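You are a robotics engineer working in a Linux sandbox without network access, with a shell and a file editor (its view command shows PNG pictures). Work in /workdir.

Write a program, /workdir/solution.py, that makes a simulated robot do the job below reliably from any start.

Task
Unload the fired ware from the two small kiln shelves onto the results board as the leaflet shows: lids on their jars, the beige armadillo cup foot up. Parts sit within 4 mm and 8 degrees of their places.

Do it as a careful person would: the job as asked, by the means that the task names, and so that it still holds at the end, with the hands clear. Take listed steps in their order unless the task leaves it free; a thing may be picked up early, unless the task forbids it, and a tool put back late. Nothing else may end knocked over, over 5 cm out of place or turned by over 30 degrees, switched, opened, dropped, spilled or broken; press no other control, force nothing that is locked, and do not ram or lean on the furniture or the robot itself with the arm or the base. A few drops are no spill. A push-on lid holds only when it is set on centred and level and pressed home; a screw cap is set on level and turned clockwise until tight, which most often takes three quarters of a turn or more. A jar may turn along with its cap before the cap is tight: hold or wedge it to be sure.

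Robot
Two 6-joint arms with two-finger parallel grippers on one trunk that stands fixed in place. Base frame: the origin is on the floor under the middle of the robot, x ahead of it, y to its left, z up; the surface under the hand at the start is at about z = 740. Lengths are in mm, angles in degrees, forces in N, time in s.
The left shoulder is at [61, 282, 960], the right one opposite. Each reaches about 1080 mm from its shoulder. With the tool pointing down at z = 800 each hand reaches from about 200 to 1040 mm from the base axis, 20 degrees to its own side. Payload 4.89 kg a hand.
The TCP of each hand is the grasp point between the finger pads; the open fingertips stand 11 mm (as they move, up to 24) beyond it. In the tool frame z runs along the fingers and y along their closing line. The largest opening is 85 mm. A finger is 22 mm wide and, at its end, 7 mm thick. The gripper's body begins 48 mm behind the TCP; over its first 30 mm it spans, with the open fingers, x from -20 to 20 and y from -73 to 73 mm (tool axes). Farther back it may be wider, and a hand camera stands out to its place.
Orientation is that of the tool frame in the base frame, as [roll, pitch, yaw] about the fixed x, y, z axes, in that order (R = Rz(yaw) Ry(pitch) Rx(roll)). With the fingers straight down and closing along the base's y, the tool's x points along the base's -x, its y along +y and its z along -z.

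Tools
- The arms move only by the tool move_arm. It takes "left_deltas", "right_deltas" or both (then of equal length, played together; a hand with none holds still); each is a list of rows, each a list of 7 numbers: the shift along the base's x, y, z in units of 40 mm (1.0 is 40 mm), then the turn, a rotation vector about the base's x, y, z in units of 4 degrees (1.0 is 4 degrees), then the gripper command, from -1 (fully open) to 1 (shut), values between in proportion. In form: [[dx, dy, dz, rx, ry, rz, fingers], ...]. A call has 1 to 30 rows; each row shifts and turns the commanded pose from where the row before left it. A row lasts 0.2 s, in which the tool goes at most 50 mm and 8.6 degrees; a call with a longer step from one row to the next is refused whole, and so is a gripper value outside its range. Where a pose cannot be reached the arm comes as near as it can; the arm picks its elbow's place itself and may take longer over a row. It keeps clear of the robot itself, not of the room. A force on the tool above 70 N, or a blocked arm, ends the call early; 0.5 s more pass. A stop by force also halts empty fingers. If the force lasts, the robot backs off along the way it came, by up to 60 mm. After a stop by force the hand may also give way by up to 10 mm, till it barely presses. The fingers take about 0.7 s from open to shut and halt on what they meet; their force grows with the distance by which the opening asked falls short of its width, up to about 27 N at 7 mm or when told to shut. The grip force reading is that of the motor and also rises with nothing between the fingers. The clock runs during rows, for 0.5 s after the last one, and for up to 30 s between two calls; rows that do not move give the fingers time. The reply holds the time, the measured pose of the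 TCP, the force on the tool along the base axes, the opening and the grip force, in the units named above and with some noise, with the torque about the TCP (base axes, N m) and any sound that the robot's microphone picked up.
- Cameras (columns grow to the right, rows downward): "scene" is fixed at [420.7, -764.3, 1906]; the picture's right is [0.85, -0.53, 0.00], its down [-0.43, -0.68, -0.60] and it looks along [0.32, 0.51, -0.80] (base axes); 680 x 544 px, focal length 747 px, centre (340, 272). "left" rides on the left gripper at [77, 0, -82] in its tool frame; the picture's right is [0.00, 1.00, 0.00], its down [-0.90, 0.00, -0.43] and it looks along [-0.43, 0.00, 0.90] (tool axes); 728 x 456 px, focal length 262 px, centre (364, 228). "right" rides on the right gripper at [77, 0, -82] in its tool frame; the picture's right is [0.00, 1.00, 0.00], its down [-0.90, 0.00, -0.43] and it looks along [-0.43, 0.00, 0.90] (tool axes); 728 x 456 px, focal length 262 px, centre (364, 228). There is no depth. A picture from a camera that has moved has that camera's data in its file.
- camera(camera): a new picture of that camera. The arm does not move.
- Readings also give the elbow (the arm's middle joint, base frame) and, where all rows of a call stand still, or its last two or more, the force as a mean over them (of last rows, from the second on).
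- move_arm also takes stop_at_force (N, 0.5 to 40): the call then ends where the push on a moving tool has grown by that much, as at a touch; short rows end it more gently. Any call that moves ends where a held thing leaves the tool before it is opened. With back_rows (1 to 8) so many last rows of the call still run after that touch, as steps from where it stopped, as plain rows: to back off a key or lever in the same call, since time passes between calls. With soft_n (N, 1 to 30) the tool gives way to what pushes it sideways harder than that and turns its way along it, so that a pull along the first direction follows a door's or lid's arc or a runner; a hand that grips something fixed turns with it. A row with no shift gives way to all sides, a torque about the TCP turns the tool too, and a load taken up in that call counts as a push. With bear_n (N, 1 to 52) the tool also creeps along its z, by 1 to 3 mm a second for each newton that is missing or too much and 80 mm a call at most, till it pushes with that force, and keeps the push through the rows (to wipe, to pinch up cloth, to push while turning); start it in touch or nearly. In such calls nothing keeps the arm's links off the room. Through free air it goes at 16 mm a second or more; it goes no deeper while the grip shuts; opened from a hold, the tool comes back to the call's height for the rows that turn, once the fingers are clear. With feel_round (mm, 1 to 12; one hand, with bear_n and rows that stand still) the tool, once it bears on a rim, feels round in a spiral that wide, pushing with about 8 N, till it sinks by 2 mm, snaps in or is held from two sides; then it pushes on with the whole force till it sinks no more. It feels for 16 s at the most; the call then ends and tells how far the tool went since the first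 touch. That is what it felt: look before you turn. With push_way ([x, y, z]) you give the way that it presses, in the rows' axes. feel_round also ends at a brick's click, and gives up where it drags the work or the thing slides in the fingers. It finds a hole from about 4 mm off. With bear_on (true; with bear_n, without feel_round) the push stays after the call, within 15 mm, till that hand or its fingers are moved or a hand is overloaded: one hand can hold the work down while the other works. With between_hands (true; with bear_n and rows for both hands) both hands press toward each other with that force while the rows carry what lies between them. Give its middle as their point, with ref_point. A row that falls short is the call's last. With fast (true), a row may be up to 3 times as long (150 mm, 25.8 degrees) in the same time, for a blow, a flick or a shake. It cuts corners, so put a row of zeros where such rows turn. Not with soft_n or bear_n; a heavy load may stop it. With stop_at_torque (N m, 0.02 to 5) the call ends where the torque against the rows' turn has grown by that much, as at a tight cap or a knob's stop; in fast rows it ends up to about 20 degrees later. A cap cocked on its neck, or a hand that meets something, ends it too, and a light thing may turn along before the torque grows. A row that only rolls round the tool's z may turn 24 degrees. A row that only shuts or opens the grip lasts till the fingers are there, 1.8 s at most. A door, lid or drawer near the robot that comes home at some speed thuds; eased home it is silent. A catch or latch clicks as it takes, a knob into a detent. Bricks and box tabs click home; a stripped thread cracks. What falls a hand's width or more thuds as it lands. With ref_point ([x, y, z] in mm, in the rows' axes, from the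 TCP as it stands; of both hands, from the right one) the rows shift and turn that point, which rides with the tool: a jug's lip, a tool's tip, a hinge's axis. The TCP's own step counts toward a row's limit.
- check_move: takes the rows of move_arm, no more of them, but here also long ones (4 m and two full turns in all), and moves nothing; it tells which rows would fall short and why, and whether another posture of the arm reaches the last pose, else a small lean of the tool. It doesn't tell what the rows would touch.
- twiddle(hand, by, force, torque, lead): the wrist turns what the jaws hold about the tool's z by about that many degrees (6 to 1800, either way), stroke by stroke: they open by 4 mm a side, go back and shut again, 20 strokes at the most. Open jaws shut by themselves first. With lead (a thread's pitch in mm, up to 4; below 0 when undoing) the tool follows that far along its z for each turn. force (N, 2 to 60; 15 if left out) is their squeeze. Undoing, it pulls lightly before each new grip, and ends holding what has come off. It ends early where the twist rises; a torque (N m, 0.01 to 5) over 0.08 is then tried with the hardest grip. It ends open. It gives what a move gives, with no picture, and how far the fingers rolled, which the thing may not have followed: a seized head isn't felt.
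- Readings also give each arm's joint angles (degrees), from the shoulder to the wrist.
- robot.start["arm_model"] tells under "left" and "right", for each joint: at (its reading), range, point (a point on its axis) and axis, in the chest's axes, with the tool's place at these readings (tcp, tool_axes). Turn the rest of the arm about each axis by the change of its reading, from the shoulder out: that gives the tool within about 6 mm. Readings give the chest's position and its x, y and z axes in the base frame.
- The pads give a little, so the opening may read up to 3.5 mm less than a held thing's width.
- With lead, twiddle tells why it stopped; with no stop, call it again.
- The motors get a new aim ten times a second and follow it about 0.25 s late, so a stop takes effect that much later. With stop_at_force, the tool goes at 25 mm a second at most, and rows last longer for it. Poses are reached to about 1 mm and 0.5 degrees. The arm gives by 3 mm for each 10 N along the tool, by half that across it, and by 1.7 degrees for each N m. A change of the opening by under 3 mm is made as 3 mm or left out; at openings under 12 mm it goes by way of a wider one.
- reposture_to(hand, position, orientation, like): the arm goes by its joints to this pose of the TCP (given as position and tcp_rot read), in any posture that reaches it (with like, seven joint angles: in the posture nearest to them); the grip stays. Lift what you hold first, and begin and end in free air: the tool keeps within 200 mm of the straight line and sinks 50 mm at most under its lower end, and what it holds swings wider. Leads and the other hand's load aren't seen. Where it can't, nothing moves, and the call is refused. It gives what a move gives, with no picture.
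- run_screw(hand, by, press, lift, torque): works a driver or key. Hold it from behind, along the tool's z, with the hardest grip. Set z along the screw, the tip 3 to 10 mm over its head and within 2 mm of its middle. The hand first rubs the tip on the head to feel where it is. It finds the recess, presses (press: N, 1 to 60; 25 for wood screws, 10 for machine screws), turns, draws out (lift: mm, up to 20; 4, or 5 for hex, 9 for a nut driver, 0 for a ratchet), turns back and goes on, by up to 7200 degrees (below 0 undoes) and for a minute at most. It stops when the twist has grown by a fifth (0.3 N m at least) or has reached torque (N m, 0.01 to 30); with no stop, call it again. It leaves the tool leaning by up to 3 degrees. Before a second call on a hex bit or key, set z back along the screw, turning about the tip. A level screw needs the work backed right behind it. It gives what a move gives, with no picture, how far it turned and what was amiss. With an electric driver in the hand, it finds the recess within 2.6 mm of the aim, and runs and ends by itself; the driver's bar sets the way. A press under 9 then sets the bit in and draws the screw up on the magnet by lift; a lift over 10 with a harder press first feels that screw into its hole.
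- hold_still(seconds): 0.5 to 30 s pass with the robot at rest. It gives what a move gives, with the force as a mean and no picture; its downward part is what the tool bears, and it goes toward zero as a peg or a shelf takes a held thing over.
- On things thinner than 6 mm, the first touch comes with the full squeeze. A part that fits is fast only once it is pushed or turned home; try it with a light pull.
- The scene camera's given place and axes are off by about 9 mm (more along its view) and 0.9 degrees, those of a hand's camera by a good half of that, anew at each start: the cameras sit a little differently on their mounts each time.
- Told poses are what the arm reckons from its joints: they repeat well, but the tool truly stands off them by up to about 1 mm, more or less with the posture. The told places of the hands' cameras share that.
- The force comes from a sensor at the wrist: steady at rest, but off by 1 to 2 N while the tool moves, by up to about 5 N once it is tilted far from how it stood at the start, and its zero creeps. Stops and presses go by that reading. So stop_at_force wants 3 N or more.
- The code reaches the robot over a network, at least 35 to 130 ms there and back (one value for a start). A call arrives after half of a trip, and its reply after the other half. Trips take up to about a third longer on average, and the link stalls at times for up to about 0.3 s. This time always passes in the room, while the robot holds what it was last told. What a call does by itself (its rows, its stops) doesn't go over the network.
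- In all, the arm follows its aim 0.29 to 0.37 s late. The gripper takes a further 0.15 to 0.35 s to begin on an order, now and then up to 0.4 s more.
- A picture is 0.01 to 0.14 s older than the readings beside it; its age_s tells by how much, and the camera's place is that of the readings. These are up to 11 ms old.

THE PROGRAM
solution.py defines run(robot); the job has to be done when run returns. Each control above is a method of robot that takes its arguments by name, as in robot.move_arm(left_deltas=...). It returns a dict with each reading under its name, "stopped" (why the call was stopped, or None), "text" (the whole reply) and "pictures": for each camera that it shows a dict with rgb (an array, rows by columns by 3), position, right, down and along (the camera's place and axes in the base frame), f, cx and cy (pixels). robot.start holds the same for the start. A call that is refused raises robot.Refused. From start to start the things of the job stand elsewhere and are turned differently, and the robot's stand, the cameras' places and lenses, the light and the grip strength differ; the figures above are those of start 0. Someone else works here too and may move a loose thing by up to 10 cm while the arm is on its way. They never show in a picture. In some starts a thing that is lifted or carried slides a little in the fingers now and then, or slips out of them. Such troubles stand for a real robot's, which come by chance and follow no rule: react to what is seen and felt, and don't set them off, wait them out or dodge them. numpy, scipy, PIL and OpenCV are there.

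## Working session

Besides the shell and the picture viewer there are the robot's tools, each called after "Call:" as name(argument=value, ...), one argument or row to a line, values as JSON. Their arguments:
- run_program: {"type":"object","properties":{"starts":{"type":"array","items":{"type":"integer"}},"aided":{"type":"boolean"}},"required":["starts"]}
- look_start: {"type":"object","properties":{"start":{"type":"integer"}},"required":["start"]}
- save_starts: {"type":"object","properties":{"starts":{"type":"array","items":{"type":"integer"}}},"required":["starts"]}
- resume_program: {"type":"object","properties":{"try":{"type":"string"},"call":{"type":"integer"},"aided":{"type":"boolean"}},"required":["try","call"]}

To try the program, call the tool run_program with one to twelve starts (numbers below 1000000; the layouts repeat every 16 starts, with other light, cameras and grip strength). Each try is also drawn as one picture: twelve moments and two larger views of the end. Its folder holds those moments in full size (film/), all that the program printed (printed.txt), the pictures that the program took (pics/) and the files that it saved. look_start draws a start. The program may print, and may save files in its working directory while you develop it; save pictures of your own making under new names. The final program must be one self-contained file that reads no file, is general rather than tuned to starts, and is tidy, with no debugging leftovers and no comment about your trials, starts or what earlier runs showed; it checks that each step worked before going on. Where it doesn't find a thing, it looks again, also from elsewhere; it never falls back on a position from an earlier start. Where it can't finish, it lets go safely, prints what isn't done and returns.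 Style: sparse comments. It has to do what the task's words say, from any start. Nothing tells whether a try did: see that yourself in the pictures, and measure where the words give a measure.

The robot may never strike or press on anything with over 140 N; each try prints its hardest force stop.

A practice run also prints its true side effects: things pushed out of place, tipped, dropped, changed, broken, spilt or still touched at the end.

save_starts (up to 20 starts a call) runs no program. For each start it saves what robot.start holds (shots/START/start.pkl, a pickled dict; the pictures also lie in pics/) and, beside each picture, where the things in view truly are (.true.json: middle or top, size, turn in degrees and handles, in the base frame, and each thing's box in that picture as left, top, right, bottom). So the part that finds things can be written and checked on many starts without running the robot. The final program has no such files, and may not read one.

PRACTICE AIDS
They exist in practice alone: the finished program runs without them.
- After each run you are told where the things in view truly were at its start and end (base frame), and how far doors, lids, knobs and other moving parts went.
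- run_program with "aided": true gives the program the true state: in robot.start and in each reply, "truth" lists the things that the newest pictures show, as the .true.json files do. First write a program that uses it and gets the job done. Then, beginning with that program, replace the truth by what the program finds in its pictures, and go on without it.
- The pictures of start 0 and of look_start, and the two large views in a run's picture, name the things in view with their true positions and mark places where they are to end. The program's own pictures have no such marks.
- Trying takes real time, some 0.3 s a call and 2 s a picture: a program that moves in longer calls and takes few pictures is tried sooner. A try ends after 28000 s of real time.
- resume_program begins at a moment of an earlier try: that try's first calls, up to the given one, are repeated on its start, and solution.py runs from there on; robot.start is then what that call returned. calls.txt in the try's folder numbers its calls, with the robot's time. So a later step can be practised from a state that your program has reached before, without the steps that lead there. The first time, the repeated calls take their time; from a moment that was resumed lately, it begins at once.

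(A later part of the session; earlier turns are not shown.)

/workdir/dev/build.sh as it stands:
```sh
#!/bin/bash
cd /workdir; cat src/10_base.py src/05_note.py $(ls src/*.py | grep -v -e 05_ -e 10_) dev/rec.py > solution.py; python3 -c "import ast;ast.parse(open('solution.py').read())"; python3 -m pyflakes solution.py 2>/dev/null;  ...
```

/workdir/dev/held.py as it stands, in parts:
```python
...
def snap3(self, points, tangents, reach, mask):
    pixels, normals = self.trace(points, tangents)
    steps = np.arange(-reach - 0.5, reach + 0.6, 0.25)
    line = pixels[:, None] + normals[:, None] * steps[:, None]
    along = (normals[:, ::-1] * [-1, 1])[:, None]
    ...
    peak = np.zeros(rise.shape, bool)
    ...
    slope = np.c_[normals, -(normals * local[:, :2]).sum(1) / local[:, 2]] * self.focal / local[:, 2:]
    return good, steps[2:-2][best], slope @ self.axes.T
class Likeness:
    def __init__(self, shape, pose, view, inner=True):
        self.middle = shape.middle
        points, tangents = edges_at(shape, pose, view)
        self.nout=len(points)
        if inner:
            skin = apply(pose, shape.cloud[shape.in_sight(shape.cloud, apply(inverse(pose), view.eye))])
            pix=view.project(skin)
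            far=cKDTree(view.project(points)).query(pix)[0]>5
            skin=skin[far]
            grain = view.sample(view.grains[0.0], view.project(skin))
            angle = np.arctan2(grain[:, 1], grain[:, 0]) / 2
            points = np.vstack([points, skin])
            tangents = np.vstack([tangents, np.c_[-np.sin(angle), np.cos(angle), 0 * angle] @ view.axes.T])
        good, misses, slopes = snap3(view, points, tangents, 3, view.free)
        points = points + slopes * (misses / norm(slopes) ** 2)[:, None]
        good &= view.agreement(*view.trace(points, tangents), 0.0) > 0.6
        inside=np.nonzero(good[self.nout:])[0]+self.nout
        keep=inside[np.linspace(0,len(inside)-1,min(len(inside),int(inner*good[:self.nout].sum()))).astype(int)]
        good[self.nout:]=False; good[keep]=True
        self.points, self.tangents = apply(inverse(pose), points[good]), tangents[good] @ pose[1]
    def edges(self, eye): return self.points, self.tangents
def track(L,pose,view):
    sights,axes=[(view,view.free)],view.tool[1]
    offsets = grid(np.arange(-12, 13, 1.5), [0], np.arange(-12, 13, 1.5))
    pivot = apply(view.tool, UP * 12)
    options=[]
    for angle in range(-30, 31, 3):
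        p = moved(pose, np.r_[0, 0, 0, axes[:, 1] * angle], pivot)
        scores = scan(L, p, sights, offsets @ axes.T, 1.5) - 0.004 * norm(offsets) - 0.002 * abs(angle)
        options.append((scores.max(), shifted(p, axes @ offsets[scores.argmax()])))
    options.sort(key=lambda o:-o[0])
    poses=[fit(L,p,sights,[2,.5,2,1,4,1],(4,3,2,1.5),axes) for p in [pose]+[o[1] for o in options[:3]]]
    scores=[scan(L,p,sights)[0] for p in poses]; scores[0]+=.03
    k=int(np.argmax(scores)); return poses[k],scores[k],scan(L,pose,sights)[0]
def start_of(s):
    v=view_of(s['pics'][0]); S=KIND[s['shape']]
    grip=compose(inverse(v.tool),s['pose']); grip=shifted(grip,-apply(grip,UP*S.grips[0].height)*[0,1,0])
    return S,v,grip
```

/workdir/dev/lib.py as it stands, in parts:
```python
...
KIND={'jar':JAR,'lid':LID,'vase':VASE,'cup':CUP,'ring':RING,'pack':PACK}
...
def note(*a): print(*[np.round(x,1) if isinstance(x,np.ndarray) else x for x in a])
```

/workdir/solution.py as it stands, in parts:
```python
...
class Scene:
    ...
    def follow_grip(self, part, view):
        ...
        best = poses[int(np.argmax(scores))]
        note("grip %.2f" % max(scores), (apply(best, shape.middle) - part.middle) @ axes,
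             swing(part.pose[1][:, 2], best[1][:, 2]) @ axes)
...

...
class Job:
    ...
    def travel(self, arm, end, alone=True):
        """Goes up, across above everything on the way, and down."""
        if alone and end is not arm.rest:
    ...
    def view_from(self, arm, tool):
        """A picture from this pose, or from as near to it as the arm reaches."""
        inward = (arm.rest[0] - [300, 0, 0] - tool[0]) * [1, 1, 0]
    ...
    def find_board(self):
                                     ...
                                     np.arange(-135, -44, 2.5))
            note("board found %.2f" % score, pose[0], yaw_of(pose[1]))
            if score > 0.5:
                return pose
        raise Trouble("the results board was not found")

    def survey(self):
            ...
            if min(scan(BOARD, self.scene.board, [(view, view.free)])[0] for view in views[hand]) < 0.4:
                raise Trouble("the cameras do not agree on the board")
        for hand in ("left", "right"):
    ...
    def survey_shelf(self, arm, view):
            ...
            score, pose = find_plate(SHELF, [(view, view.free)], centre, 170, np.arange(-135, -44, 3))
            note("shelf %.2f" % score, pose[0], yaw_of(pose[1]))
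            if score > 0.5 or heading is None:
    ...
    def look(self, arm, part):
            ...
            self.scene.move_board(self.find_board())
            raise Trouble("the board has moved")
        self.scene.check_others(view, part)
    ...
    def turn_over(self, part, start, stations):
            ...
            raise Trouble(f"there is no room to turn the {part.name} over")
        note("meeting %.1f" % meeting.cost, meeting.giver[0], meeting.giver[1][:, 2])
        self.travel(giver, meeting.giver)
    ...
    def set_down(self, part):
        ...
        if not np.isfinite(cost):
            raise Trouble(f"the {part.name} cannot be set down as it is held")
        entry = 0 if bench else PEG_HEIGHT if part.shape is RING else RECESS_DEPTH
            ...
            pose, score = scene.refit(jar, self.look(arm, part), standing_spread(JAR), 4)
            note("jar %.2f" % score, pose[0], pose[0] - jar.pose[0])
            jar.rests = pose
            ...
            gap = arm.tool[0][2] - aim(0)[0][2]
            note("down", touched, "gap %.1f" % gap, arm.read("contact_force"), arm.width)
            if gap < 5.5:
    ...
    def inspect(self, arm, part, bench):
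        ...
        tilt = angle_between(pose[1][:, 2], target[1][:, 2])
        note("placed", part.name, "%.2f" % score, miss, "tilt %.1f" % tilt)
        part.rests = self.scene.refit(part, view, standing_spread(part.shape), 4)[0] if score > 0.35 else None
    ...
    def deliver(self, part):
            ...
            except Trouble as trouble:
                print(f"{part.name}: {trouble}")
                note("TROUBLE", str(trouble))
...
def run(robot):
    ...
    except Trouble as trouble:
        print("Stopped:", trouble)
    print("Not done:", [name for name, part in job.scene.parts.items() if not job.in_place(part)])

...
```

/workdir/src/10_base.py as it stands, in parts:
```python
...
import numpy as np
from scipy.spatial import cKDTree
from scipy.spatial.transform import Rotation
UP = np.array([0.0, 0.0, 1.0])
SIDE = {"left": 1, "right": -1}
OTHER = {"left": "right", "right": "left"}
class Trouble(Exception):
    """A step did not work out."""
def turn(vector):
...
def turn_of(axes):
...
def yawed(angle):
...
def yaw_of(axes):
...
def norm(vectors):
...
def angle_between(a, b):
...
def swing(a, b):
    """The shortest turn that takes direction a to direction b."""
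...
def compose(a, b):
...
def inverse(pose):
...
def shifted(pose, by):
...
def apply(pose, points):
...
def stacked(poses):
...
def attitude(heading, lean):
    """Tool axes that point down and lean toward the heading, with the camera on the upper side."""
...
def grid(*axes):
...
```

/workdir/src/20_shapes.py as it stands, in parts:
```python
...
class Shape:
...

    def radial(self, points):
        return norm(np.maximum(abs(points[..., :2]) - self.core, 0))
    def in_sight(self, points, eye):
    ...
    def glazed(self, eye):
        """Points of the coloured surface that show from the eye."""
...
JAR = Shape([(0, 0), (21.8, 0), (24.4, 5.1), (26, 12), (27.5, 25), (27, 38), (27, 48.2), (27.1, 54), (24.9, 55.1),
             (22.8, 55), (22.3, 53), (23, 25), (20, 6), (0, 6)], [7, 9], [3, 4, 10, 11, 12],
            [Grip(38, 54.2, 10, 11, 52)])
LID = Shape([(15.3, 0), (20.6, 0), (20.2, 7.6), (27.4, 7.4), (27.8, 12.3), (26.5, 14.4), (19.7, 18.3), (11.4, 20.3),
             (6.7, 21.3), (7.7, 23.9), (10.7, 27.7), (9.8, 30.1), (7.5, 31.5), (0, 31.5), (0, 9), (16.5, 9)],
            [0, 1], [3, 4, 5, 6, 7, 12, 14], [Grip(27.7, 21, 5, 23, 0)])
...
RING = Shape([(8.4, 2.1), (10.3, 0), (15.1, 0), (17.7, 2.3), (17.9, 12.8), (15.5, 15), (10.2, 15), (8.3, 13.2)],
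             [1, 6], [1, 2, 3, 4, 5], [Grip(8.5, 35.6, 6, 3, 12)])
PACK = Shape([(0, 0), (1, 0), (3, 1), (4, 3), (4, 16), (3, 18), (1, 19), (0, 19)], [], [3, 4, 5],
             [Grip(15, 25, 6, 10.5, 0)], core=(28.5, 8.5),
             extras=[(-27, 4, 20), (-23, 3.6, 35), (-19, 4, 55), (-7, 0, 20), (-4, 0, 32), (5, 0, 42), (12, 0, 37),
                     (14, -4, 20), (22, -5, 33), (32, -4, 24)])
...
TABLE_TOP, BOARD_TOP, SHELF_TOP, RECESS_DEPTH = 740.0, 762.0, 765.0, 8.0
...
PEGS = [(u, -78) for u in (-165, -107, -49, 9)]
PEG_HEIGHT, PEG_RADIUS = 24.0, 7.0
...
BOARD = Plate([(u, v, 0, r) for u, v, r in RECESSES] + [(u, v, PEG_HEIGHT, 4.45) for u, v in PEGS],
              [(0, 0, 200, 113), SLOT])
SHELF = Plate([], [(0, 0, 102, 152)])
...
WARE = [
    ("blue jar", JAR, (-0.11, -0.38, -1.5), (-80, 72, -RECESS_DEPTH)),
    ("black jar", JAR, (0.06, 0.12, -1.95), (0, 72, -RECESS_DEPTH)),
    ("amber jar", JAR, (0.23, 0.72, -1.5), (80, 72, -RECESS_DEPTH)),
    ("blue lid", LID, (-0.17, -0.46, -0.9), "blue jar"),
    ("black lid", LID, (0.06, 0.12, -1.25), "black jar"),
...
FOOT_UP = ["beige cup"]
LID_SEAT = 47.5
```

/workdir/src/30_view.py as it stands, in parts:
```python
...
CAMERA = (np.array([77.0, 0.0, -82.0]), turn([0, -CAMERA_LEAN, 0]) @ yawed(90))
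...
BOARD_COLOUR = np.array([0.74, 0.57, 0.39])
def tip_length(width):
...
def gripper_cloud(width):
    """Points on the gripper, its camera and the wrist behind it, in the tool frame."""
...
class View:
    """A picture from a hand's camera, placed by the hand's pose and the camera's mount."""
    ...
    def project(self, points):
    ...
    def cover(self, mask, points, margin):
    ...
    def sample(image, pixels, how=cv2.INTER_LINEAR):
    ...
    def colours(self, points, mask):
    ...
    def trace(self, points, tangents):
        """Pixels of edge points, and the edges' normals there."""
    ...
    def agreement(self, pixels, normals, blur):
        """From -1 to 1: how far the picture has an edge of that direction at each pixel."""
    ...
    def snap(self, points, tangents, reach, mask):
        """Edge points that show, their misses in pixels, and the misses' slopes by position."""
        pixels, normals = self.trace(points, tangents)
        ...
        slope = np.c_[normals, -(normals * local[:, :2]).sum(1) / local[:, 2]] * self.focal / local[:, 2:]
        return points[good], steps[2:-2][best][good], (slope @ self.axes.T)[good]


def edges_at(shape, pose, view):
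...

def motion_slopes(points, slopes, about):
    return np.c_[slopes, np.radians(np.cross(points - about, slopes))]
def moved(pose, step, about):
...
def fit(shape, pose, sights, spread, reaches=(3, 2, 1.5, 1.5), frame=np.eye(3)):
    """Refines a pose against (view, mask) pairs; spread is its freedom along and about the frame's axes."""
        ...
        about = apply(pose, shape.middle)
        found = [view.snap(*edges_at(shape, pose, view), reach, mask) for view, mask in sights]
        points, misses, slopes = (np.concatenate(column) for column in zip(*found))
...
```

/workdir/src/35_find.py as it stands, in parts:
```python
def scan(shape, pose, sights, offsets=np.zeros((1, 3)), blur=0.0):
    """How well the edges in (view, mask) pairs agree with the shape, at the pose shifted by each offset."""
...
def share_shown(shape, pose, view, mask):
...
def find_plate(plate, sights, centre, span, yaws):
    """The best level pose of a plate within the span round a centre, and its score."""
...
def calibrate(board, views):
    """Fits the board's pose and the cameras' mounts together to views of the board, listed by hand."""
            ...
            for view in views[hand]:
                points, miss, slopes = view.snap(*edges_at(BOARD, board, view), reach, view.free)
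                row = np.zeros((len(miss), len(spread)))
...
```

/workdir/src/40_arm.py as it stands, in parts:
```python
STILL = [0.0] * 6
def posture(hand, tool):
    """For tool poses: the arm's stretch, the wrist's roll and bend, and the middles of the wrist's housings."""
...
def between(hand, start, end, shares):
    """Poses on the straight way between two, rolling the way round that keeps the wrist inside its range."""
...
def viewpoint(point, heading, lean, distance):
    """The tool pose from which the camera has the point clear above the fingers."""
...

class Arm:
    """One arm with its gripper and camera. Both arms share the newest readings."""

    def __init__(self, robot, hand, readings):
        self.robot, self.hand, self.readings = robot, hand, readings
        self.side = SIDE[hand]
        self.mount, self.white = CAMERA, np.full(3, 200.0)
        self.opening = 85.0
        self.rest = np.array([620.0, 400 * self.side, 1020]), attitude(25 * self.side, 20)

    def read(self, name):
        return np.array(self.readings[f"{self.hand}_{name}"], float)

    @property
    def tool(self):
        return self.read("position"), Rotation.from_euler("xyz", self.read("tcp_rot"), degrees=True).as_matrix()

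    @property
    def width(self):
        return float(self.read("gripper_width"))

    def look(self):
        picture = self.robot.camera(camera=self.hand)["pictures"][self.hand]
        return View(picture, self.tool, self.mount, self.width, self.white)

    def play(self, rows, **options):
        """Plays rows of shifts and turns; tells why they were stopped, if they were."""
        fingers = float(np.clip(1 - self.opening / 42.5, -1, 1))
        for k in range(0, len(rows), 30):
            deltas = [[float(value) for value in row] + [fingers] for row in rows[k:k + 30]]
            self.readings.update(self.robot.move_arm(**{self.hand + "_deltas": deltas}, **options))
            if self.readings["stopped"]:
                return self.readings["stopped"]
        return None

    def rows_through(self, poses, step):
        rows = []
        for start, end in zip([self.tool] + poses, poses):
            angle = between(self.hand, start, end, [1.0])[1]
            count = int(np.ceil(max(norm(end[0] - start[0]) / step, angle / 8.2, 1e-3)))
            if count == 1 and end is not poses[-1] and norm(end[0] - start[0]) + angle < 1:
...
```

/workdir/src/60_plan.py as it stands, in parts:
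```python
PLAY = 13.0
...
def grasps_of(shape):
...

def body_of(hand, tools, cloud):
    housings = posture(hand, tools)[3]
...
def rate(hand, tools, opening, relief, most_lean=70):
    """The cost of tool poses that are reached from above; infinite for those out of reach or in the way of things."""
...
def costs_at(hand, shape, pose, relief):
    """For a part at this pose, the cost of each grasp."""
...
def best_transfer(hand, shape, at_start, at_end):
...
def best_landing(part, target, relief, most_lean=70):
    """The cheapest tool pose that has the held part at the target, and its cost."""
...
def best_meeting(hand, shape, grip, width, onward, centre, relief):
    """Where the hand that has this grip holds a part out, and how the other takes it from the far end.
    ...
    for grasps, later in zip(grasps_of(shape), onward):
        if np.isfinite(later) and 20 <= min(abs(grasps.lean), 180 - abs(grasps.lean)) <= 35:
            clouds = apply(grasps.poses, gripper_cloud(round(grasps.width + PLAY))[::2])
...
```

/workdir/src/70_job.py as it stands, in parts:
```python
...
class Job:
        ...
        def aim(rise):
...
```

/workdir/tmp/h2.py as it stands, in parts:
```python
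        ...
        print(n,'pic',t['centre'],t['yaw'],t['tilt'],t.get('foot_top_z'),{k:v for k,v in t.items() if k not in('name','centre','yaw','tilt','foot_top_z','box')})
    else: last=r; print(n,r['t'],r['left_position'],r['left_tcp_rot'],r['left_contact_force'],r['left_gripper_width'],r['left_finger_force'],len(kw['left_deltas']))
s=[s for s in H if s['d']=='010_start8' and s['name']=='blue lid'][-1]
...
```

```bash
cd /workdir; cp -r src tmp/src_v1; python3 - <<'E'
import re
def sub(f,a,b):
    s=open(f).read(); assert s.count(a)==1,(f,a,s.count(a)); open(f,'w').write(s.replace(a,b))

# base
sub('src/10_base.py','from scipy.spatial import cKDTree','from scipy.spatial import ConvexHull, cKDTree')

# shapes
sub('src/20_shapes.py','''    def radial(self, points):''','''    def fallen(self):
        """The poses in which it may lie on a flat top after a fall."""
        if self.core.any():
            ways = [(turn([90 * side, 0, 0]), self.radius + self.core[1]) for side in (1, -1)]
        else:
            section = np.vstack([self.outline, self.outline * [-1, 1]])
            hull, ways = ConvexHull(section), []
            for ends, (r, z, offset) in zip(section[hull.simplices], hull.equations):
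                along = (ends - self.middle[1:]) @ [-z, r]
                if r > -0.01 and z > -0.99 and np.ptp(along) > 8 and along.min() < 6 and along.max() > -6:
                    ways.append((turn([0, np.degrees(np.arctan2(r, -z)), 0]), -offset))
        return [(UP * height - yawed(a) @ axes @ self.middle * [1, 1, 0], yawed(a) @ axes) for axes, height in ways
                for a in range(0, 360 if abs(axes[2, 2]) < 0.99 else 1, 15)]

    def radial(self, points):''')
sub('src/20_shapes.py','LID_SEAT = 47.5','LID_SEAT, SKIRT_RADIUS = 47.5, 20.6')

# view
sub('src/30_view.py','''"""Edge points that show, their misses in pixels, and the misses' slopes by position."""''',
 '''"""For edge points: whether they show, their misses in pixels, and the misses' slopes by position."""''')
sub('src/30_view.py','''        return points[good], steps[2:-2][best][good], (slope @ self.axes.T)[good]
''','''        return good, steps[2:-2][best], slope @ self.axes.T
''')
sub('src/30_view.py','''def motion_slopes(''','''def misses_at(shape, pose, view, mask, reach):
    points, tangents = edges_at(shape, pose, view)
    good, misses, slopes = view.snap(points, tangents, reach, mask)
    return points[good], misses[good], slopes[good]


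def motion_slopes(''')
sub('src/30_view.py','found = [view.snap(*edges_at(shape, pose, view), reach, mask) for view, mask in sights]',
 'found = [misses_at(shape, pose, view, mask, reach) for view, mask in sights]')
sub('src/35_find.py','view.snap(*edges_at(BOARD, board, view), reach, view.free)','misses_at(BOARD, board, view, view.free, reach)')
open('src/35_find.py','a').write('''

class Likeness:
    """The edges of a held part as the hand's camera saw them when it was taken."""

    def __init__(self, shape, pose, view):
        self.middle = shape.middle
        points, tangents = self.settled(view, *edges_at(shape, pose, view))
        if shape is not LID and len(points):
            skin = apply(pose, shape.cloud[shape.in_sight(shape.cloud, apply(inverse(pose), view.eye))])
            skin = skin[cKDTree(view.project(points)).query(view.project(skin))[0] > 5]
            grain = view.sample(view.grains[0.0], view.project(skin))
            angle = np.arctan2(grain[:, 1], grain[:, 0]) / 2
            marks, ways = self.settled(view, skin, np.c_[-np.sin(angle), np.cos(angle), 0 * angle] @ view.axes.T)
            some = np.linspace(0, len(marks) - 1, min(len(marks), len(points))).astype(int)
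            points, tangents = np.vstack([points, marks[some]]), np.vstack([tangents, ways[some]])
        self.points, self.tangents = apply(inverse(pose), points), tangents @ pose[1]

    @staticmethod
    def settled(view, points, tangents):
        """Those points that lie near a clear edge, moved onto it."""
        good, misses, slopes = view.snap(points, tangents, 3, view.free)
        points = points + slopes * (misses / norm(slopes) ** 2)[:, None]
        good &= view.agreement(*view.trace(points, tangents), 0.0) > 0.6
        return points[good], tangents[good]

    def edges(self, eye):
        return self.points, self.tangents

    def follow(self, pose, view):
        """The part's pose after it may have slid or swung between the pads, and how well the view shows it."""
        sights, axes = [(view, view.free)], view.tool[1]
        offsets = grid(np.arange(-12, 13, 1.5), [0], np.arange(-12, 13, 1.5))
        options = []
        for angle in range(-30, 31, 3):
            swung = moved(pose, np.r_[0, 0, 0, axes[:, 1] * angle], apply(view.tool, UP * 12))
            scores = scan(self, swung, sights, offsets @ axes.T, 1.5) - 0.004 * norm(offsets) - 0.002 * abs(angle)
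            options.append((scores.max(), shifted(swung, axes @ offsets[scores.argmax()])))
        options.sort(key=lambda option: -option[0])
        poses = [fit(self, start, sights, [2, 1, 2, 2, 4, 1], (4, 3, 2, 1.5), axes)
                 for start in [pose] + [start for _, start in options[:3]]] + [pose]
        scores = np.array([scan(self, option, sights)[0] for option in poses])
        best = (scores + [0.03, 0, 0, 0, 0.06]).argmax()
        return poses[best], scores[best]
''')

# arm
s=open('src/40_arm.py').read()
i=s.index('class Arm:')
s=s[:i]+'''class Arm:
    """One arm with its gripper and camera. Both arms share the newest readings."""

    def __init__(self, robot, hand, readings):
        self.robot, self.hand, self.readings = robot, hand, readings
        self.side = SIDE[hand]
        self.mount, self.white = CAMERA, np.full(3, 200.0)
        self.aim, self.opening = self.tool, 85.0
        self.rest = np.array([620.0, 400 * self.side, 1020]), attitude(25 * self.side, 20)

    def read(self, name):
        return np.array(self.readings[f"{self.hand}_{name}"], float)

    @property
    def tool(self):
        return self.read("position"), Rotation.from_euler("xyz", self.read("tcp_rot"), degrees=True).as_matrix()

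    @property
    def width(self):
        return float(self.read("gripper_width"))

    def look(self):
        picture = self.robot.camera(camera=self.hand)["pictures"][self.hand]
        return View(picture, self.tool, self.mount, self.width, self.white)

    def play(self, rows, **options):
        """Plays rows of shifts and turns; tells why they were stopped, if they were."""
        fingers = float(np.clip(1 - self.opening / 42.5, -1, 1))
        for k in range(0, len(rows), 30):
            deltas = [[float(value) for value in row] + [fingers] for row in rows[k:k + 30]]
            try:
                self.readings.update(self.robot.move_arm(**{self.hand + "_deltas": deltas}, **options))
            except self.robot.Refused as refusal:
                raise Trouble(f"a move was refused ({refusal})") from None
            for row in np.array(deltas):
                self.aim = self.aim[0] + 40 * row[:3], turn(4 * row[3:6]) @ self.aim[1]
            miss = np.r_[self.tool[0] - self.aim[0], turn_of(self.tool[1] @ self.aim[1].T)]
            self.aim = moved(self.aim, miss * (1 if self.readings["stopped"] or norm(miss) > 2 else 0.3), self.aim[0])
            if self.readings["stopped"]:
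                return self.readings["stopped"]
        return None

    def rows_through(self, poses, step):
        rows = []
        for start, end in zip((self.aim, *poses), poses):
            angle = between(self.hand, start, end, [1.0])[1]
            count = int(np.ceil(max(norm(end[0] - start[0]) / step, angle / 8.2, 1e-3)))
            if norm(end[0] - start[0]) + angle < 1:
                shares = np.array([0, 1.0])
            else:
                shares = np.r_[0, np.arange(count) + 0.5, count] / count
            positions, axes = between(self.hand, start, end, shares)[0]
            turns = turn_of(axes[1:] @ axes[:-1].transpose(0, 2, 1))
            rows += np.c_[np.diff(positions, axis=0) / 40, turns / 4].tolist() + [STILL]
        return rows

    def go(self, *poses, step=45):
        stopped = self.play(self.rows_through(poses, step))
        position, axes = self.tool
        if stopped or norm(position - poses[-1][0]) > 4 or norm(turn_of(axes @ poses[-1][1].T)) > 3:
            raise Trouble(f"the {self.hand} hand did not arrive ({stopped or 'it fell short'})")

    def feel(self, *poses, force):
        """Goes slowly through the poses; tells whether it met something on the way."""
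        return bool(self.play(self.rows_through(poses, 5)[:-1], stop_at_force=force))

    def rise(self, height, step=20):
        self.go(shifted(self.aim, UP * height), step=step)

    def set_fingers(self, opening):
        self.opening = opening
        self.play([STILL] * 3)
'''
open('src/40_arm.py','w').write(s)
E
cat > src/50_scene.py <<'E'


FOUND = 0.45
CONE_TINT = np.array([0.04, 0.15, -0.2])
CONE_POINTS = np.vstack([np.linspace(PACK.extras[k], PACK.extras[k + 1], 5) for k in (0, 1, 3, 4, 5, 7, 8)])
# The leaflet leans back behind the board; the hands keep above this ramp, given in the board's frame.
LEAFLET_SPACE = grid(np.arange(-230, 231, 2.0), np.arange(0, 180, 1.5)) @ [[1, 0, 0], [0, 1, 1.5]] + [0, 143, -22]


def freedom(shape, pose):
    """How far a resting part may be from a pose that is known roughly."""
    if abs(pose[1][2, 2]) < 0.999:
        return [4, 4, 1.5, 4, 4, 6]
    return [4, 4, 0.05, 0.05, 0.05, 6 if shape is PACK else 0.05]


def cones_first(pose, sights):
    """Of the pack's two ways round, the one in which its pale cones show where they should."""
    def paleness(way):
        tints = np.vstack([view.tints(apply(way, CONE_POINTS), mask) for view, mask in sights])
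        return np.exp(-0.5 * norm((tints - CONE_TINT) / [0.05, 0.07, 0.3]) ** 2).sum()

    ways = [pose, (pose[0], pose[1] @ yawed(180))]
    note("paleness", [(round(yaw_of(way[1])), round(paleness(way), 1)) for way in ways])
    return max(ways, key=paleness)


class Part:
    """A piece of ware. It rests somewhere, is held by an arm, or is lost and has no pose."""

    def __init__(self, name, shape, tint, place):
        self.name, self.shape, self.tint, self.place = name, shape, np.array(tint), place
        self.rests = self.arm = self.grip = self.likeness = self.last_seen = None
        self.missing = False

    @property
    def pose(self):
        return self.rests if self.arm is None else compose(self.arm.tool, self.grip)

    @property
    def middle(self):
        return apply(self.pose, self.shape.middle)

    def rest_at(self, pose):
        self.rests, self.arm, self.grip, self.missing = pose, None, None, False

    def lose(self):
        self.last_seen = self.middle
        self.rest_at(None)

    def hold_in(self, arm):
        """The pads have closed on the part and have centred it between them."""
        grip = compose(inverse(arm.tool), self.pose)
        self.arm, self.grip, self.rests = arm, shifted(grip, -apply(grip, UP * self.shape.grips[0].height) * [0, 1, 0]), None

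    def strangeness(self, pose, sights, shade):
        """How unlike this part's colour the pictures are at the pose, in standard deviations."""
        tints = np.vstack([view.tints(apply(pose, self.shape.glazed(apply(inverse(pose), view.eye))), mask)
                           for view, mask in sights])
        if len(tints) < 5:
            return 3.0
        miss, depth = np.median(tints, 0) - self.tint, norm(self.tint[:2])
        hue = self.tint[:2] / depth
        spread = np.array([0.05 + 0.2 * depth, 0.035, max(shade, 0.5 * (self.shape is JAR))])
        return norm(np.array([miss[:2] @ hue, miss[0] * hue[1] - miss[1] * hue[0], miss[2]]) / spread)

    def match(self, pose, sights, shade=0.25):
        """How well the pictures show this part at the pose, by its edges and its colour."""
        penalty = np.interp(self.strangeness(pose, sights, shade), [0, 1.5, 7], [0, 0.03, 0.45])
        return scan(self.shape, pose, sights)[0] - penalty


class Relief:
    """The heights of everything on the table, grown by several margins."""

    CORNER, CELL, SIZE = np.array([300.0, -900.0]), 2.0, (500, 900)
    MARGINS = (2, 4, 6, 10, 14)

    def __init__(self, plates, clouds):
        ground = np.full(self.SIZE, TABLE_TOP, np.float32)
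        for half, pose, top in plates:
            corners = apply(pose, np.array([(-1, -1, 0), (1, -1, 0), (1, 1, 0), (-1, 1, 0)]) * np.r_[half, 0])
            cv2.fillConvexPoly(ground, np.column_stack(self.cells(corners)[::-1]).astype(np.int32), top)
        ware = np.zeros(self.SIZE, np.float32)
        for cloud in clouds:
            np.maximum.at(ware, self.cells(cloud), cloud[:, 2])
        self.layers = []
        for margin in self.MARGINS:
            disc = cv2.getStructuringElement(cv2.MORPH_ELLIPSE, (margin + 1,) * 2)
            self.layers.append(np.maximum(cv2.dilate(ground, disc) + 2, cv2.dilate(ware, disc) + margin))

    @classmethod
    def cells(cls, points):
        index = np.clip((points[..., :2] - cls.CORNER) / cls.CELL + 0.5, 0, np.array(cls.SIZE) - 1).astype(int)
        return index[..., 0], index[..., 1]

    def lifts(self, clouds):
        """For each margin, how far each cloud of points has to rise to keep it."""
        cells = np.ravel_multi_index(self.cells(clouds), self.SIZE)
        return np.array([(layer.take(cells) - clouds[..., 2]).max(-1) for layer in self.layers])


class Scene:
    """What is known about the board, the shelves and the ware."""

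    def __init__(self):
        self.board, self.shelves = None, {}
        self.parts = {entry[0]: Part(*entry) for entry in WARE}

    def resting(self):
        return [part for part in self.parts.values() if part.rests is not None]

    def lost(self):
        return [part for part in self.parts.values() if part.pose is None]

    def plates(self):
        return [(BOARD.half, self.board, BOARD_TOP)] + [(SHELF.half + 3, pose, SHELF_TOP)
                                                        for pose in self.shelves.values()]

    def relief(self, without=None):
        peg = np.array([yawed(a) @ [r, 0, PEG_HEIGHT] for a in range(0, 360, 20) for r in (0, 3.5, PEG_RADIUS)])
        clouds = [apply(self.board, cloud) for cloud in [LEAFLET_SPACE] + [peg + [u, v, 0] for u, v in PEGS]]
        clouds += [apply(part.pose, part.shape.cloud) for part in self.resting() if part is not without]
        return Relief(self.plates(), clouds)

    def ground(self, points):
        heights = np.full(len(points), TABLE_TOP)
        for half, pose, top in self.plates():
            heights[(abs(apply(inverse(pose), points)[:, :2]) < half).all(1)] = top
        return heights

    def goal(self, part):
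        if part.shape is LID:
            return self.parts[part.place].pose[0] + UP * LID_SEAT, self.board[1]
        return compose(self.board, (np.array(part.place, float), turn([180 * (part.name in FOOT_UP), 0, 0])))

    def in_place(self, part):
        if part.rests is None or (part.shape is LID and not self.in_place(self.parts[part.place])):
            return False
        goal = self.goal(part)
        turned = max(angle_between(part.pose[1][:, k], goal[1][:, k]) for k in ((0, 2) if part.shape is PACK else (2,)))
        return norm(part.middle - apply(goal, part.shape.middle)) < 3.5 and turned < 6

    def covered(self, part):
        return any(lid.place == part.name and self.in_place(lid) for lid in self.resting())

    def sight(self, view, part=None):
        """The view with the mask of its pixels in which no other part stands in front of this one."""
        mask = view.free.copy()
        depth = np.inf if part is None else norm(part.middle - view.eye)
        for other in self.parts.values():
            if other is not part and other.pose is not None and norm(other.middle - view.eye) < depth:
                if (other.middle - view.eye) @ view.axes[:, 2] > 45:
                    view.cover(mask, apply(other.pose, other.shape.hull), 3)
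        return view, mask

    def move_board(self, pose):
        """Takes a new pose of the board; what stands on it goes along."""
        pose = np.r_[pose[0][:2], BOARD_TOP], yawed(yaw_of(pose[1]))
        for part in self.resting():
            on_board = compose(inverse(self.board), part.pose)
            if (abs(on_board[0][:2]) < BOARD.half).all():
                part.rests = compose(pose, on_board)
        self.board = pose

    def follow_board(self, view):
        """Refines the board's pose; tells whether the view agrees with it."""
        sight = self.sight(view)
        shown = share_shown(BOARD, self.board, *sight)
        if shown < 0.1:
            return True
        pose = fit(BOARD, self.board, [sight], [1.5, 1.5, 0.01, 0.001, 0.001, 0.3], (4, 2.5, 1.5))
        score = scan(BOARD, pose, [sight])[0] * max(1, 0.4 / shown)
        note("board %.2f shown %.2f" % (score, shown), pose[0] - self.board[0])
        if score > 0.4:
            self.move_board(pose)
        return score > 0.4

    def refit(self, part, view, span, spread=None):
        """The pose of a resting part within the span round the one known, and how well the view shows it there."""
        sights = [self.sight(view, part)]
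        offsets = grid(*[np.arange(-span, span + 1, 2)] * 2, [0])
        scores = scan(part.shape, part.pose, sights, offsets, 1.0) - 0.004 * norm(offsets)
        pose = fit(part.shape, shifted(part.pose, offsets[scores.argmax()]), sights,
                   spread or freedom(part.shape, part.pose), (6, 4, 3, 3))
        return pose, part.match(pose, sights, shade=0.8)

    def check_others(self, view, but=None):
        """Counts as lost those parts that the view should show clearly and does not."""
        for part in self.resting():
            near = norm(part.middle - view.eye) < 380 and view.eye[2] - part.middle[2] > 80
            if near and part is not but and not self.covered(part):
                shown = share_shown(part.shape, part.pose, *self.sight(view, part))
                if shown > 0.6:
                    score = self.refit(part, view, 4)[1]
                    note("weak", part.name, "%.2f shown %.2f" % (score, shown)) if score < 0.4 else None
                    if score < 0.22:
                        part.lose()

    def candidates(self, shape, rests, spots, sights):
        """The poses of a shape, at the spots on the ground, that the pictures show best."""
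        blocks = np.unique(spots[:, :2] // 60, axis=0, return_inverse=True)[1].ravel()
        peaks = []
        for block in range(blocks.max() + 1):
            here = spots[blocks == block]
            centre = here.mean(0)
            for rest in rests:
                scores = scan(shape, shifted(rest, centre), sights, here - centre, 1.0)
                peaks.append((scores.max(), shifted(rest, here[scores.argmax()])))
        peaks.sort(key=lambda peak: -peak[0])
        return [fit(shape, pose, sights, freedom(shape, pose)) for _, pose in peaks[:10 + len(rests) // 3]]

    def hunt(self, spots, views, fallen=False):
        """Looks for the lost parts among the spots on the ground: standing, and if asked also lying."""
        spots = np.c_[spots[:, :2], self.ground(spots)]
        for least, lying in [(0.6, False), (FOUND, fallen)]:
            sights = [self.sight(view) for view in views]
            found = []
            for shape in dict.fromkeys(part.shape for part in self.lost()):
                rests = [(np.zeros(3), yawed(a)) for a in range(0, 180 if shape is PACK else 1, 10)]
                poses = self.candidates(shape, rests, spots, sights)
                if lying:
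                    poses += self.candidates(shape, shape.fallen(), spots, sights)
                found += [(part.match(pose, sights), part, pose) for part in self.lost() if part.shape is shape
                          for pose in poses]
            for score, part, pose in sorted(found, key=lambda entry: -entry[0]):
                middle = apply(pose, part.shape.middle)
                free = all(norm(middle - other.middle) > part.shape.radius + other.shape.radius - 8
                           for other in self.resting())
                note("   hunt", part.name, "%.2f" % score, pose[0], pose[1][:, 2]) if score > 0.35 and free and part.pose is None else None
                if score > least and part.pose is None and free:
                    part.rest_at(cones_first(pose, sights) if part.shape is PACK and pose[1][2, 2] > 0.9 else pose)
E
cat > /tmp/t.py <<'E'
exec(open('/workdir/dev/lib.py').read())
for k,S in KIND.items():
    F=S.fallen(); print(k,len(F),sorted({(round(float(np.degrees(np.arccos(p[1][2,2])))),round(float(apply(p,S.middle)[2]),1),round(float(apply(p,S.hull)[:,2].min()),1)) for p in F}))
E
python3 /tmp/t.py
```

```text
jar 49 [(83, 27.6, 0.1), (91, 27.5, 0.1), (180, 27.6, 0.0)]
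lid 49 [(47, 25.8, 0.0), (137, 17.2, 0.0), (180, 15.8, 0.0)]
vase 49 [(97, 21.6, 0.0), (180, 40.6, 0.0)]
cup 97 [(40, 24.7, 0.0), (84, 25.9, -3.4), (95, 26.6, -3.2), (110, 28.3, -2.3), (180, 22.1, 0.0)]
ring 25 [(89, 17.8, 0.0), (180, 7.5, -0.0)]
pack 48 [(90, 12.5, 0.0)]
```

```bash
cd /workdir; cat > src/70_job.py <<'E'


CRUISE = 858.0
DETOUR = 3.0
EMPTY = 6.0
# A lid goes on edge first: its tilt, and the shift toward the wall and the height of its skirt's lowest point.
SCOOP = [(15, -5, 13), (15, -4, 6), (15, -0.5, 4.5), (7.5, 1, 4), (0, 1.3, 3.5), (0, 0, 2)]


class Job:
    def __init__(self, robot):
        readings = dict(robot.start)
        self.arms = {hand: Arm(robot, hand, readings) for hand in SIDE}
        self.scene = Scene()

    # Moving about

    def park(self, arm):
        if norm(arm.tool[0] - arm.rest[0]) > 10:
            self.travel(arm, arm.rest)

    def travel(self, arm, end, alone=True):
        """Goes up, across above everything on the way, and down."""
        if alone and end is not arm.rest:
            self.park(self.arms[OTHER[arm.hand]])
        loads = [apply(part.grip, part.shape.hull) for part in self.scene.parts.values() if part.arm is arm]
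        cloud = np.vstack([gripper_cloud(round(max(arm.width, arm.opening))), *loads])
        path = between(arm.hand, arm.aim, end, np.linspace(0, 1, 20 + int(norm(end[0] - arm.aim[0]) / 10)))[0]
        body = body_of(arm.hand, path, cloud)
        lifts = CRUISE - body[..., 2].min(1)
        if self.scene.board is not None:
            lifts = np.maximum(lifts, self.scene.relief().lifts(body)[-1])
        height = (path[0][:, 2] + lifts).max()
        arm.go(*[shifted(pose, UP * max(0, height - pose[0][2])) for pose in (arm.aim, end)], end,
               step=36 if loads else 46)

    def view_from(self, arm, tool):
        """A picture from this pose, or from as near to it as the arm reaches."""
        inward = (arm.rest[0] - [300, 0, 0] - tool[0]) * [1, 1, 0]
        while posture(arm.hand, tool)[0] > 795:
            tool = shifted(tool, 10 * inward / norm(inward))
        turns = [moved(tool, np.r_[0, 0, 0, 0, 0, angle], tool[0]) for angle in (0, 10, -10, 20, -20, 30, -30)]
        self.travel(arm, next((pose for pose in turns if abs(posture(arm.hand, pose)[1]) < 166
                               and posture(arm.hand, pose)[0] < 805), tool))
        return arm.look()

    # Finding things

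    def find_board(self):
        for hand, x, y, z in [("right", 700, 150, 1030), ("left", 700, 150, 1030), ("right", 800, 50, 1060),
                              ("left", 620, 50, 1080)]:
            arm = self.arms[hand]
            view = self.view_from(arm, (np.array([x, y * arm.side, z], float), attitude(10 * arm.side, 25)))
            score, pose = find_plate(BOARD, [self.scene.sight(view)], np.array([810, 0, BOARD_TOP]), 220,
                                     np.arange(-135, -44, 2.5))
            note("board found %.2f" % score, pose[0], yaw_of(pose[1]))
            if score > 0.5:
                return pose
        raise Trouble("the results board was not found")

    def set_up(self):
        """Finds the board and sets up both cameras on it."""
        board, views = self.find_board(), {}
        for hand in ("right", "left"):
            arm = self.arms[hand]
            stations = [(-130, 150, 1030, 10, 25), (-40, 20, 920, 0, 25), (-10, 40, 880, 10, 10),
                        (-20, 40, 880, 60, 0), (-40, 40, 900, 120, -15)]
            views[hand] = [self.view_from(arm, (np.array([board[0][0] + x, board[0][1] + y * arm.side, z]),
                                                attitude(heading * arm.side, lean)))
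                           for x, y, z, heading, lean in stations]
        board, mounts = calibrate(board, views)
        note("set up", [round(scan(BOARD, board, [(view, view.free)])[0], 2) for hand in views for view in views[hand]])
        if min(scan(BOARD, board, [(view, view.free)])[0] for hand in views for view in views[hand]) < 0.4:
            raise Trouble("the cameras do not agree on the board")
        self.scene.board = board
        wood = apply(board, grid(np.arange(-190, 191, 10), np.arange(-100, 101, 10), [0]))
        for hand, arm in self.arms.items():
            arm.mount = mounts[hand]
            arm.white = np.median(np.vstack([view.colours(wood, view.free) for view in views[hand]]), 0) / BOARD_COLOUR

    def look_round(self, arm, point):
        views = [self.view_from(arm, viewpoint(point + UP * 20, heading * arm.side, lean, 310))
                 for heading, lean in ((30, 32), (60, 10), (90, -12))]
        for view in views:
            self.scene.check_others(view)
        return views

    def survey_shelf(self, arm):
        """Finds the shelf on this arm's side and the ware on it."""
        centre = np.array([840, self.scene.board[0][1] + 360 * arm.side, SHELF_TOP])
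        for heading, lean in ((20, 25), (60, 10), (0, 35)):
            view = self.view_from(arm, viewpoint(centre, heading * arm.side, lean, 400))
            score, pose = find_plate(SHELF, [self.scene.sight(view)], centre, 170, np.arange(-135, -44, 3))
            note("shelf %.2f" % score, pose[0], yaw_of(pose[1]))
            if score > 0.5:
                views = self.look_round(arm, pose[0])
                pose = fit(SHELF, pose, [(view, view.free) for view in views], [5, 5, 0.01, 0.001, 0.001, 2], (5, 3, 2))
                self.scene.shelves[arm.hand] = np.r_[pose[0][:2], SHELF_TOP], pose[1]
                self.scene.hunt(apply(pose, grid(np.arange(-99, 100, 3), np.arange(-150, 151, 3), [0])), views)
                return

    def comb(self, place):
        place, spots = np.r_[place[:2], SHELF_TOP], grid(*[np.arange(-150, 151, 3)] * 2, [0])
        views = self.look_round(self.arms["left" if place[1] > 0 else "right"], place)
        self.scene.hunt(place + spots[norm(spots) < 160], views, fallen=True)

    def search(self, part):
        """Looks for a lost part round where it last was, on the shelves, and then all over the table."""
        note("SEARCH", part.name, part.last_seen)
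        if part.last_seen is not None:
            self.comb(part.last_seen)
        for arm in self.arms.values():
            if part.pose is None:
                self.survey_shelf(arm)
        for offset in grid([0, -190], [0, 230, -230, 460, -460], [0]):
            if part.pose is None:
                self.comb(self.scene.board[0] + offset)
        part.missing = part.pose is None

    def look(self, arm, part):
        """A picture that checks the grip, the board and the ware round this part."""
        if part.arm is arm and arm.width < EMPTY:
            raise Trouble("it has slipped out of the fingers")
        view = arm.look()
        if part.arm is arm:
            pose, score = part.likeness.follow(part.pose, view)
            note("grip %.2f" % score, (apply(pose, part.shape.middle) - part.middle) @ view.tool[1], swing(part.pose[1][:, 2], pose[1][:, 2]) @ view.tool[1])
            if score > 0.35:
                part.grip = compose(inverse(view.tool), pose)
        if not self.scene.follow_board(view):
            self.scene.move_board(self.find_board())
            raise Trouble("the board has moved")
        self.scene.check_others(view, part)
        return view

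    # Choosing a way

    def benches(self, part, relief, axes):
        """Free places on which a part can wait, turned like this, for another grasp."""
        spots = [apply(self.scene.board, np.array([52.0, -80, 0]))]
        spots += [apply(pose, np.array([u, v, 0.0])) for pose in self.scene.shelves.values()
                  for u, v in ((0, 0), (-60, -100), (60, -100), (-60, 90), (60, 90))]
        offset = -axes @ part.shape.middle * [1, 1, 0] - UP * (part.shape.skin @ axes[2]).min()
        poses = [(spot + offset, axes) for spot in spots]
        return [pose for pose in poses if relief.lifts(apply(pose, part.shape.hull))[2] < 5.5]

    def stations(self, part, relief, direct):
        """Places to set a part down, None for its own: with both hands' costs there and the cost of going on."""
        def costs(pose):
            return {hand: costs_at(hand, part.shape, pose, relief) for hand in SIDE}

        goal = self.scene.goal(part)
        at_goal = costs(goal)
        result = [(None, at_goal, 0.0)]
        if direct(at_goal) > DETOUR + 2:
            for pose in self.benches(part, relief, goal[1]):
                here = costs(pose)
                later = min(best_transfer(hand, part.shape, here[hand], at_goal[hand]).cost for hand in SIDE)
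                result.append((pose, here, later + DETOUR))
        return result

    def fetch(self, part):
        """Takes a part up with a grasp that lets it be set down as it has to stand, or else be handed over."""
        shape, relief = part.shape, self.scene.relief(part)
        start = {hand: costs_at(hand, shape, part.pose, relief) for hand in SIDE}

        def best(end, later=0.0):
            way = min((best_transfer(hand, shape, start[hand], end[hand]) for hand in SIDE), key=lambda way: way.cost)
            return way._replace(cost=way.cost + later)

        stations = self.stations(part, relief, lambda end: best(end).cost)
        way = min((best(end, later) for _, end, later in stations), key=lambda way: way.cost)
        if np.isinf(way.cost):
            way = best(dict.fromkeys(SIDE, [np.array([0 if 30 <= slant(g) <= 35 else np.inf]) for g in grasps_of(shape)]))
        note("way", part.name, way.hand, "%.1f" % way.cost)
        if np.isinf(way.cost):
            raise Trouble("there is no room to grasp it")
        self.pick(self.arms[way.hand], part, way.grasp, way.width)

    def landing(self, part):
        """The cost, the tool's pose and the bench, if one is needed, for the best way to set a held part down."""
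        relief, goal = self.scene.relief(), self.scene.goal(part)
        options = []
        for bench, _, later in self.stations(part, relief, lambda _: best_landing(part, goal, relief)[1]):
            tool, cost = best_landing(part, bench or goal, relief)
            options.append((cost + later, tool, bench))
        return min(options, key=lambda option: option[0])

    # Picking and placing

    def pick(self, arm, part, grasp, width):
        arm.opening = width + PLAY
        tool = compose(part.pose, grasp)
        tips = apply(tool, UP * tip_length(arm.opening))[2]
        rise = max(45, apply(part.pose, part.shape.hull)[:, 2].max() + 22 - tips)
        self.travel(arm, shifted(tool, UP * rise))
        pose, score = self.scene.refit(part, self.look(arm, part), 8)
        note("pick", part.name, "%.2f" % score, pose[0], pose[0] - part.pose[0])
        if score < FOUND:
            part.lose()
            raise Trouble("it is not where it was")
        drift = norm(apply(pose, part.shape.middle) - part.middle)
        part.rest_at(pose)
        if drift > 5:
            raise Trouble("it has moved")
        tool = compose(pose, grasp)
        if drift > 1.5:
            arm.go(shifted(tool, UP * rise))
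        if arm.feel(tool, force=5):
            arm.rise(rise)
            raise Trouble("the fingers touched something on their way down")
        arm.set_fingers(0)
        note("width", arm.width, arm.read("contact_force"))
        if abs(arm.width - width) > 5:
            arm.set_fingers(width + PLAY)
            arm.rise(rise)
            raise Trouble("the fingers missed it")
        part.hold_in(arm)
        part.likeness = Likeness(part.shape, part.pose, arm.look())
        arm.rise(20, step=12)

    def hand_over(self, part):
        """The hand that has the part holds it out, and the other takes it from the far end."""
        giver, taker, relief = part.arm, self.arms[OTHER[part.arm.hand]], self.scene.relief()
        onward = np.min([[costs.min() + later for costs in end[taker.hand]]
                         for _, end, later in self.stations(part, relief, lambda _: np.inf)], 0)
        meeting = best_meeting(giver.hand, part.shape, part.grip, giver.width, onward,
                               apply(self.scene.board, np.array([0.0, -60, 0])), relief)
        if meeting.giver is None:
            raise Trouble("there is no room to turn it over")
        note("meeting %.1f" % meeting.cost, meeting.giver[0], meeting.giver[1][:, 2])
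        self.travel(giver, meeting.giver)
        self.look(giver, part)
        taker.opening = meeting.width + PLAY

        def taking(back):
            return compose(part.pose, compose(meeting.grasp, (-back * UP, np.eye(3))))

        self.travel(taker, taking(75), alone=False)
        touched = taker.feel(taking(0), force=6)
        if not touched:
            taker.set_fingers(0)
        note("taken", touched, taker.width, taker.read("contact_force"), giver.read("contact_force"))
        taken = not touched and abs(taker.width - meeting.width) < 5
        keeper, leaver = (taker, giver) if taken else (giver, taker)
        part.hold_in(keeper)
        leaver.set_fingers(min(85, (giver.width if taken else meeting.width) + PLAY))
        leaver.go(compose(leaver.aim, (-75 * UP, np.eye(3))))
        self.park(leaver)
        if not taken:
            raise Trouble("the other hand missed it")
        part.likeness = Likeness(part.shape, part.pose, taker.look())

    def scoop(self, lid, tool, relief):
        """Tool poses that dip one edge of the lid into its jar, slide it to the wall and level it."""
        ways = []
        for side in (1, -1):
            toward = side * np.cross(tool[1][:, 1], UP)
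            edge = compose(tool, lid.grip)[0] + SKIRT_RADIUS * toward
            ways.append([moved(tool, np.r_[shift * toward + height * UP, tilt * np.cross(UP, toward)], edge)
                         for tilt, shift, height in SCOOP])
        return min(ways, key=lambda way: rate(lid.arm.hand, stacked(way[2:3]), lid.arm.width, relief)[0])

    def set_down(self, part, tool, bench):
        """Sets a held part on a bench or on its place, with the tool about at this pose."""
        arm, scene = part.arm, self.scene
        entry = 0 if bench else PEG_HEIGHT if part.shape is RING else RECESS_DEPTH
        on_jar = part.shape is LID and not bench

        def aim(rise):
            target, held = bench or scene.goal(part), compose(tool, part.grip)
            axes = target[1] if part.shape is PACK else turn(swing(held[1][:, 2], target[1][:, 2])) @ held[1]
            return compose((target[0] + UP * rise, axes), inverse(part.grip))

        high = max(CRUISE - apply(compose(tool, part.grip), part.shape.hull)[:, 2].min(), entry + 30)
        if on_jar:
            self.travel(arm, shifted(aim(high), 50 * np.cross(tool[1][:, 1], UP) * BACK))
            self.find_mouth(scene.parts[part.place], self.look(arm, part))
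        self.travel(arm, aim(high))
        self.look(arm, part)
        for _ in range(2):
            for _ in range(3):
                relief = scene.relief()
                if not bench and np.isinf(rate(arm.hand, stacked([aim(0)]), arm.width + PLAY - 4, relief)[0]):
                    raise Trouble("it has shifted too far in the fingers")
                arm.go(aim(entry + 8), step=20)
                self.look(arm, part)
                if norm(aim(entry + 8)[0] - arm.aim[0]) < 2.5:
                    break
            way = self.scoop(part, aim(0), relief) if on_jar else [aim(entry + 4)]
            touched = arm.feel(*way, aim(-4), force=4)
            gap = arm.tool[0][2] - aim(0)[0][2]
            note("down", touched, "gap %.1f" % gap, arm.read("contact_force"), arm.width)
            if bench and not touched:
                arm.feel(aim(-15), force=4)
            if arm.width < EMPTY:
                raise Trouble("it has slipped out of the fingers")
            if gap < 3 or bench:
                return self.let_go(part, compose(aim(0), part.grip))
            arm.rise(8)
        raise Trouble("it does not go home")

    def find_mouth(self, jar, view):
        if jar.rests is not None:
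            pose, score = self.scene.refit(jar, view, 4)
            note("jar %.2f" % score, pose[0], pose[0] - jar.pose[0])
            if score > 0.35:
                return jar.rest_at(pose)
            jar.lose()
        raise Trouble("its jar is not in its place")

    def let_go(self, part, pose):
        """Opens the fingers, lifts them clear and looks at how the part has come to rest."""
        arm = part.arm
        arm.set_fingers(arm.width + PLAY)
        part.rest_at(pose)
        arm.rise(55)
        view = self.look(arm, part)
        seen, score = self.scene.refit(part, view, 4, [3, 3, 2, 3, 3, 3])
        note("placed", part.name, "%.2f" % score, apply(seen, part.shape.middle) - part.middle, "tilt %.1f" % angle_between(seen[1][:, 2], pose[1][:, 2]))
        if score < 0.35:
            part.lose()
        elif angle_between(seen[1][:, 2], pose[1][:, 2]) > 7:
            part.rest_at(seen)
        else:
            part.rest_at(self.scene.refit(part, view, 4)[0])

    def put_aside(self, part):
        """Empties the hand: onto a free place, upright or foot up if it can be, else turned as it is."""
        if part.arm.width < EMPTY:
            part.arm.opening = 85.0
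            return part.lose()
        relief, options = self.scene.relief(), []
        for axes, penalty in ((self.scene.board[1], 0), (turn([180, 0, 0]), 0), (part.pose[1], 20)):
            for bench in self.benches(part, relief, axes):
                tool, cost = best_landing(part, bench, relief, 85)
                options.append((cost + penalty, tool, bench))
        cost, tool, bench = min(options, key=lambda option: option[0], default=(np.inf, None, None))
        if np.isinf(cost):
            raise Trouble("there is no room to set it down")
        self.set_down(part, tool, bench)

    # The job

    def advance(self, part):
        """Brings a part to its place, or to a bench on the way there."""
        for other in self.scene.lost():
            if other.pose is None and not other.missing:
                self.search(other)
        if part.pose is None or self.scene.in_place(part):
            return
        if part.shape is LID and not self.scene.in_place(self.scene.parts[part.place]):
            return
        self.fetch(part)
        cost, tool, bench = self.landing(part)
        if np.isinf(cost):
            self.hand_over(part)
            cost, tool, bench = self.landing(part)
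        note("landing", part.name, "bench" if bench else "goal", "%.1f" % cost)
        if np.isinf(cost):
            raise Trouble("it cannot be set down as it is held")
        self.set_down(part, tool, bench)

    def deliver(self, part):
        for attempt in range(12):
            if part.arm is None and (self.scene.in_place(part) or attempt > 8):
                return
            try:
                self.put_aside(part) if part.arm else self.advance(part)
            except Trouble as trouble:
                note("TROUBLE", str(trouble))
                print(f"{part.name}: {trouble}")
        if part.arm:
            raise Trouble(f"the {part.name} cannot be set down")

    def review(self):
        for arm in self.arms.values():
            half = self.scene.board[0] + [0, 100 * arm.side, 30]
            self.scene.check_others(self.view_from(arm, viewpoint(half, 20 * arm.side, 15, 260)))

    def undone(self):
        return [part for part in self.scene.parts.values() if not self.scene.in_place(part)]

    def do(self):
        self.park(self.arms["left"])
        self.set_up()
        for hand in ("left", "right"):
            self.survey_shelf(self.arms[hand])
        for _ in range(2):
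            for part in self.scene.parts.values():
                note("=====", part.name, self.arms["left"].readings["t"])
                self.deliver(part)
            self.review()
            if not self.undone():
                break
        for arm in self.arms.values():
            self.park(arm)


def run(robot):
    job = Job(robot)
    try:
        job.do()
    except Trouble as trouble:
        print("Stopped:", trouble)
    print("Not done:", [part.name for part in job.undone()])
E
python3 - <<'E'
def sub(f,a,b):
    s=open(f).read(); assert s.count(a)==1,(f,a,s.count(a)); open(f,'w').write(s.replace(a,b))
sub('/workdir/src/60_plan.py','''def body_of(''','''def slant(grasps):
    return min(abs(grasps.lean), 180 - abs(grasps.lean))


def body_of(''')
sub('/workdir/src/60_plan.py','20 <= min(abs(grasps.lean), 180 - abs(grasps.lean)) <= 35','20 <= slant(grasps) <= 35')
E
cat > /tmp/t.py <<'E'
exec(open('/workdir/dev/lib.py').read())
a=attitude(0,15); print(a, np.cross(a[:,1],UP))
E
python3 /tmp/t.py
```

```text
[[ 0.97  0.    0.26]
 [ 0.   -1.    0.  ]
 [ 0.26  0.   -0.97]] [-1.  0.  0.]
```

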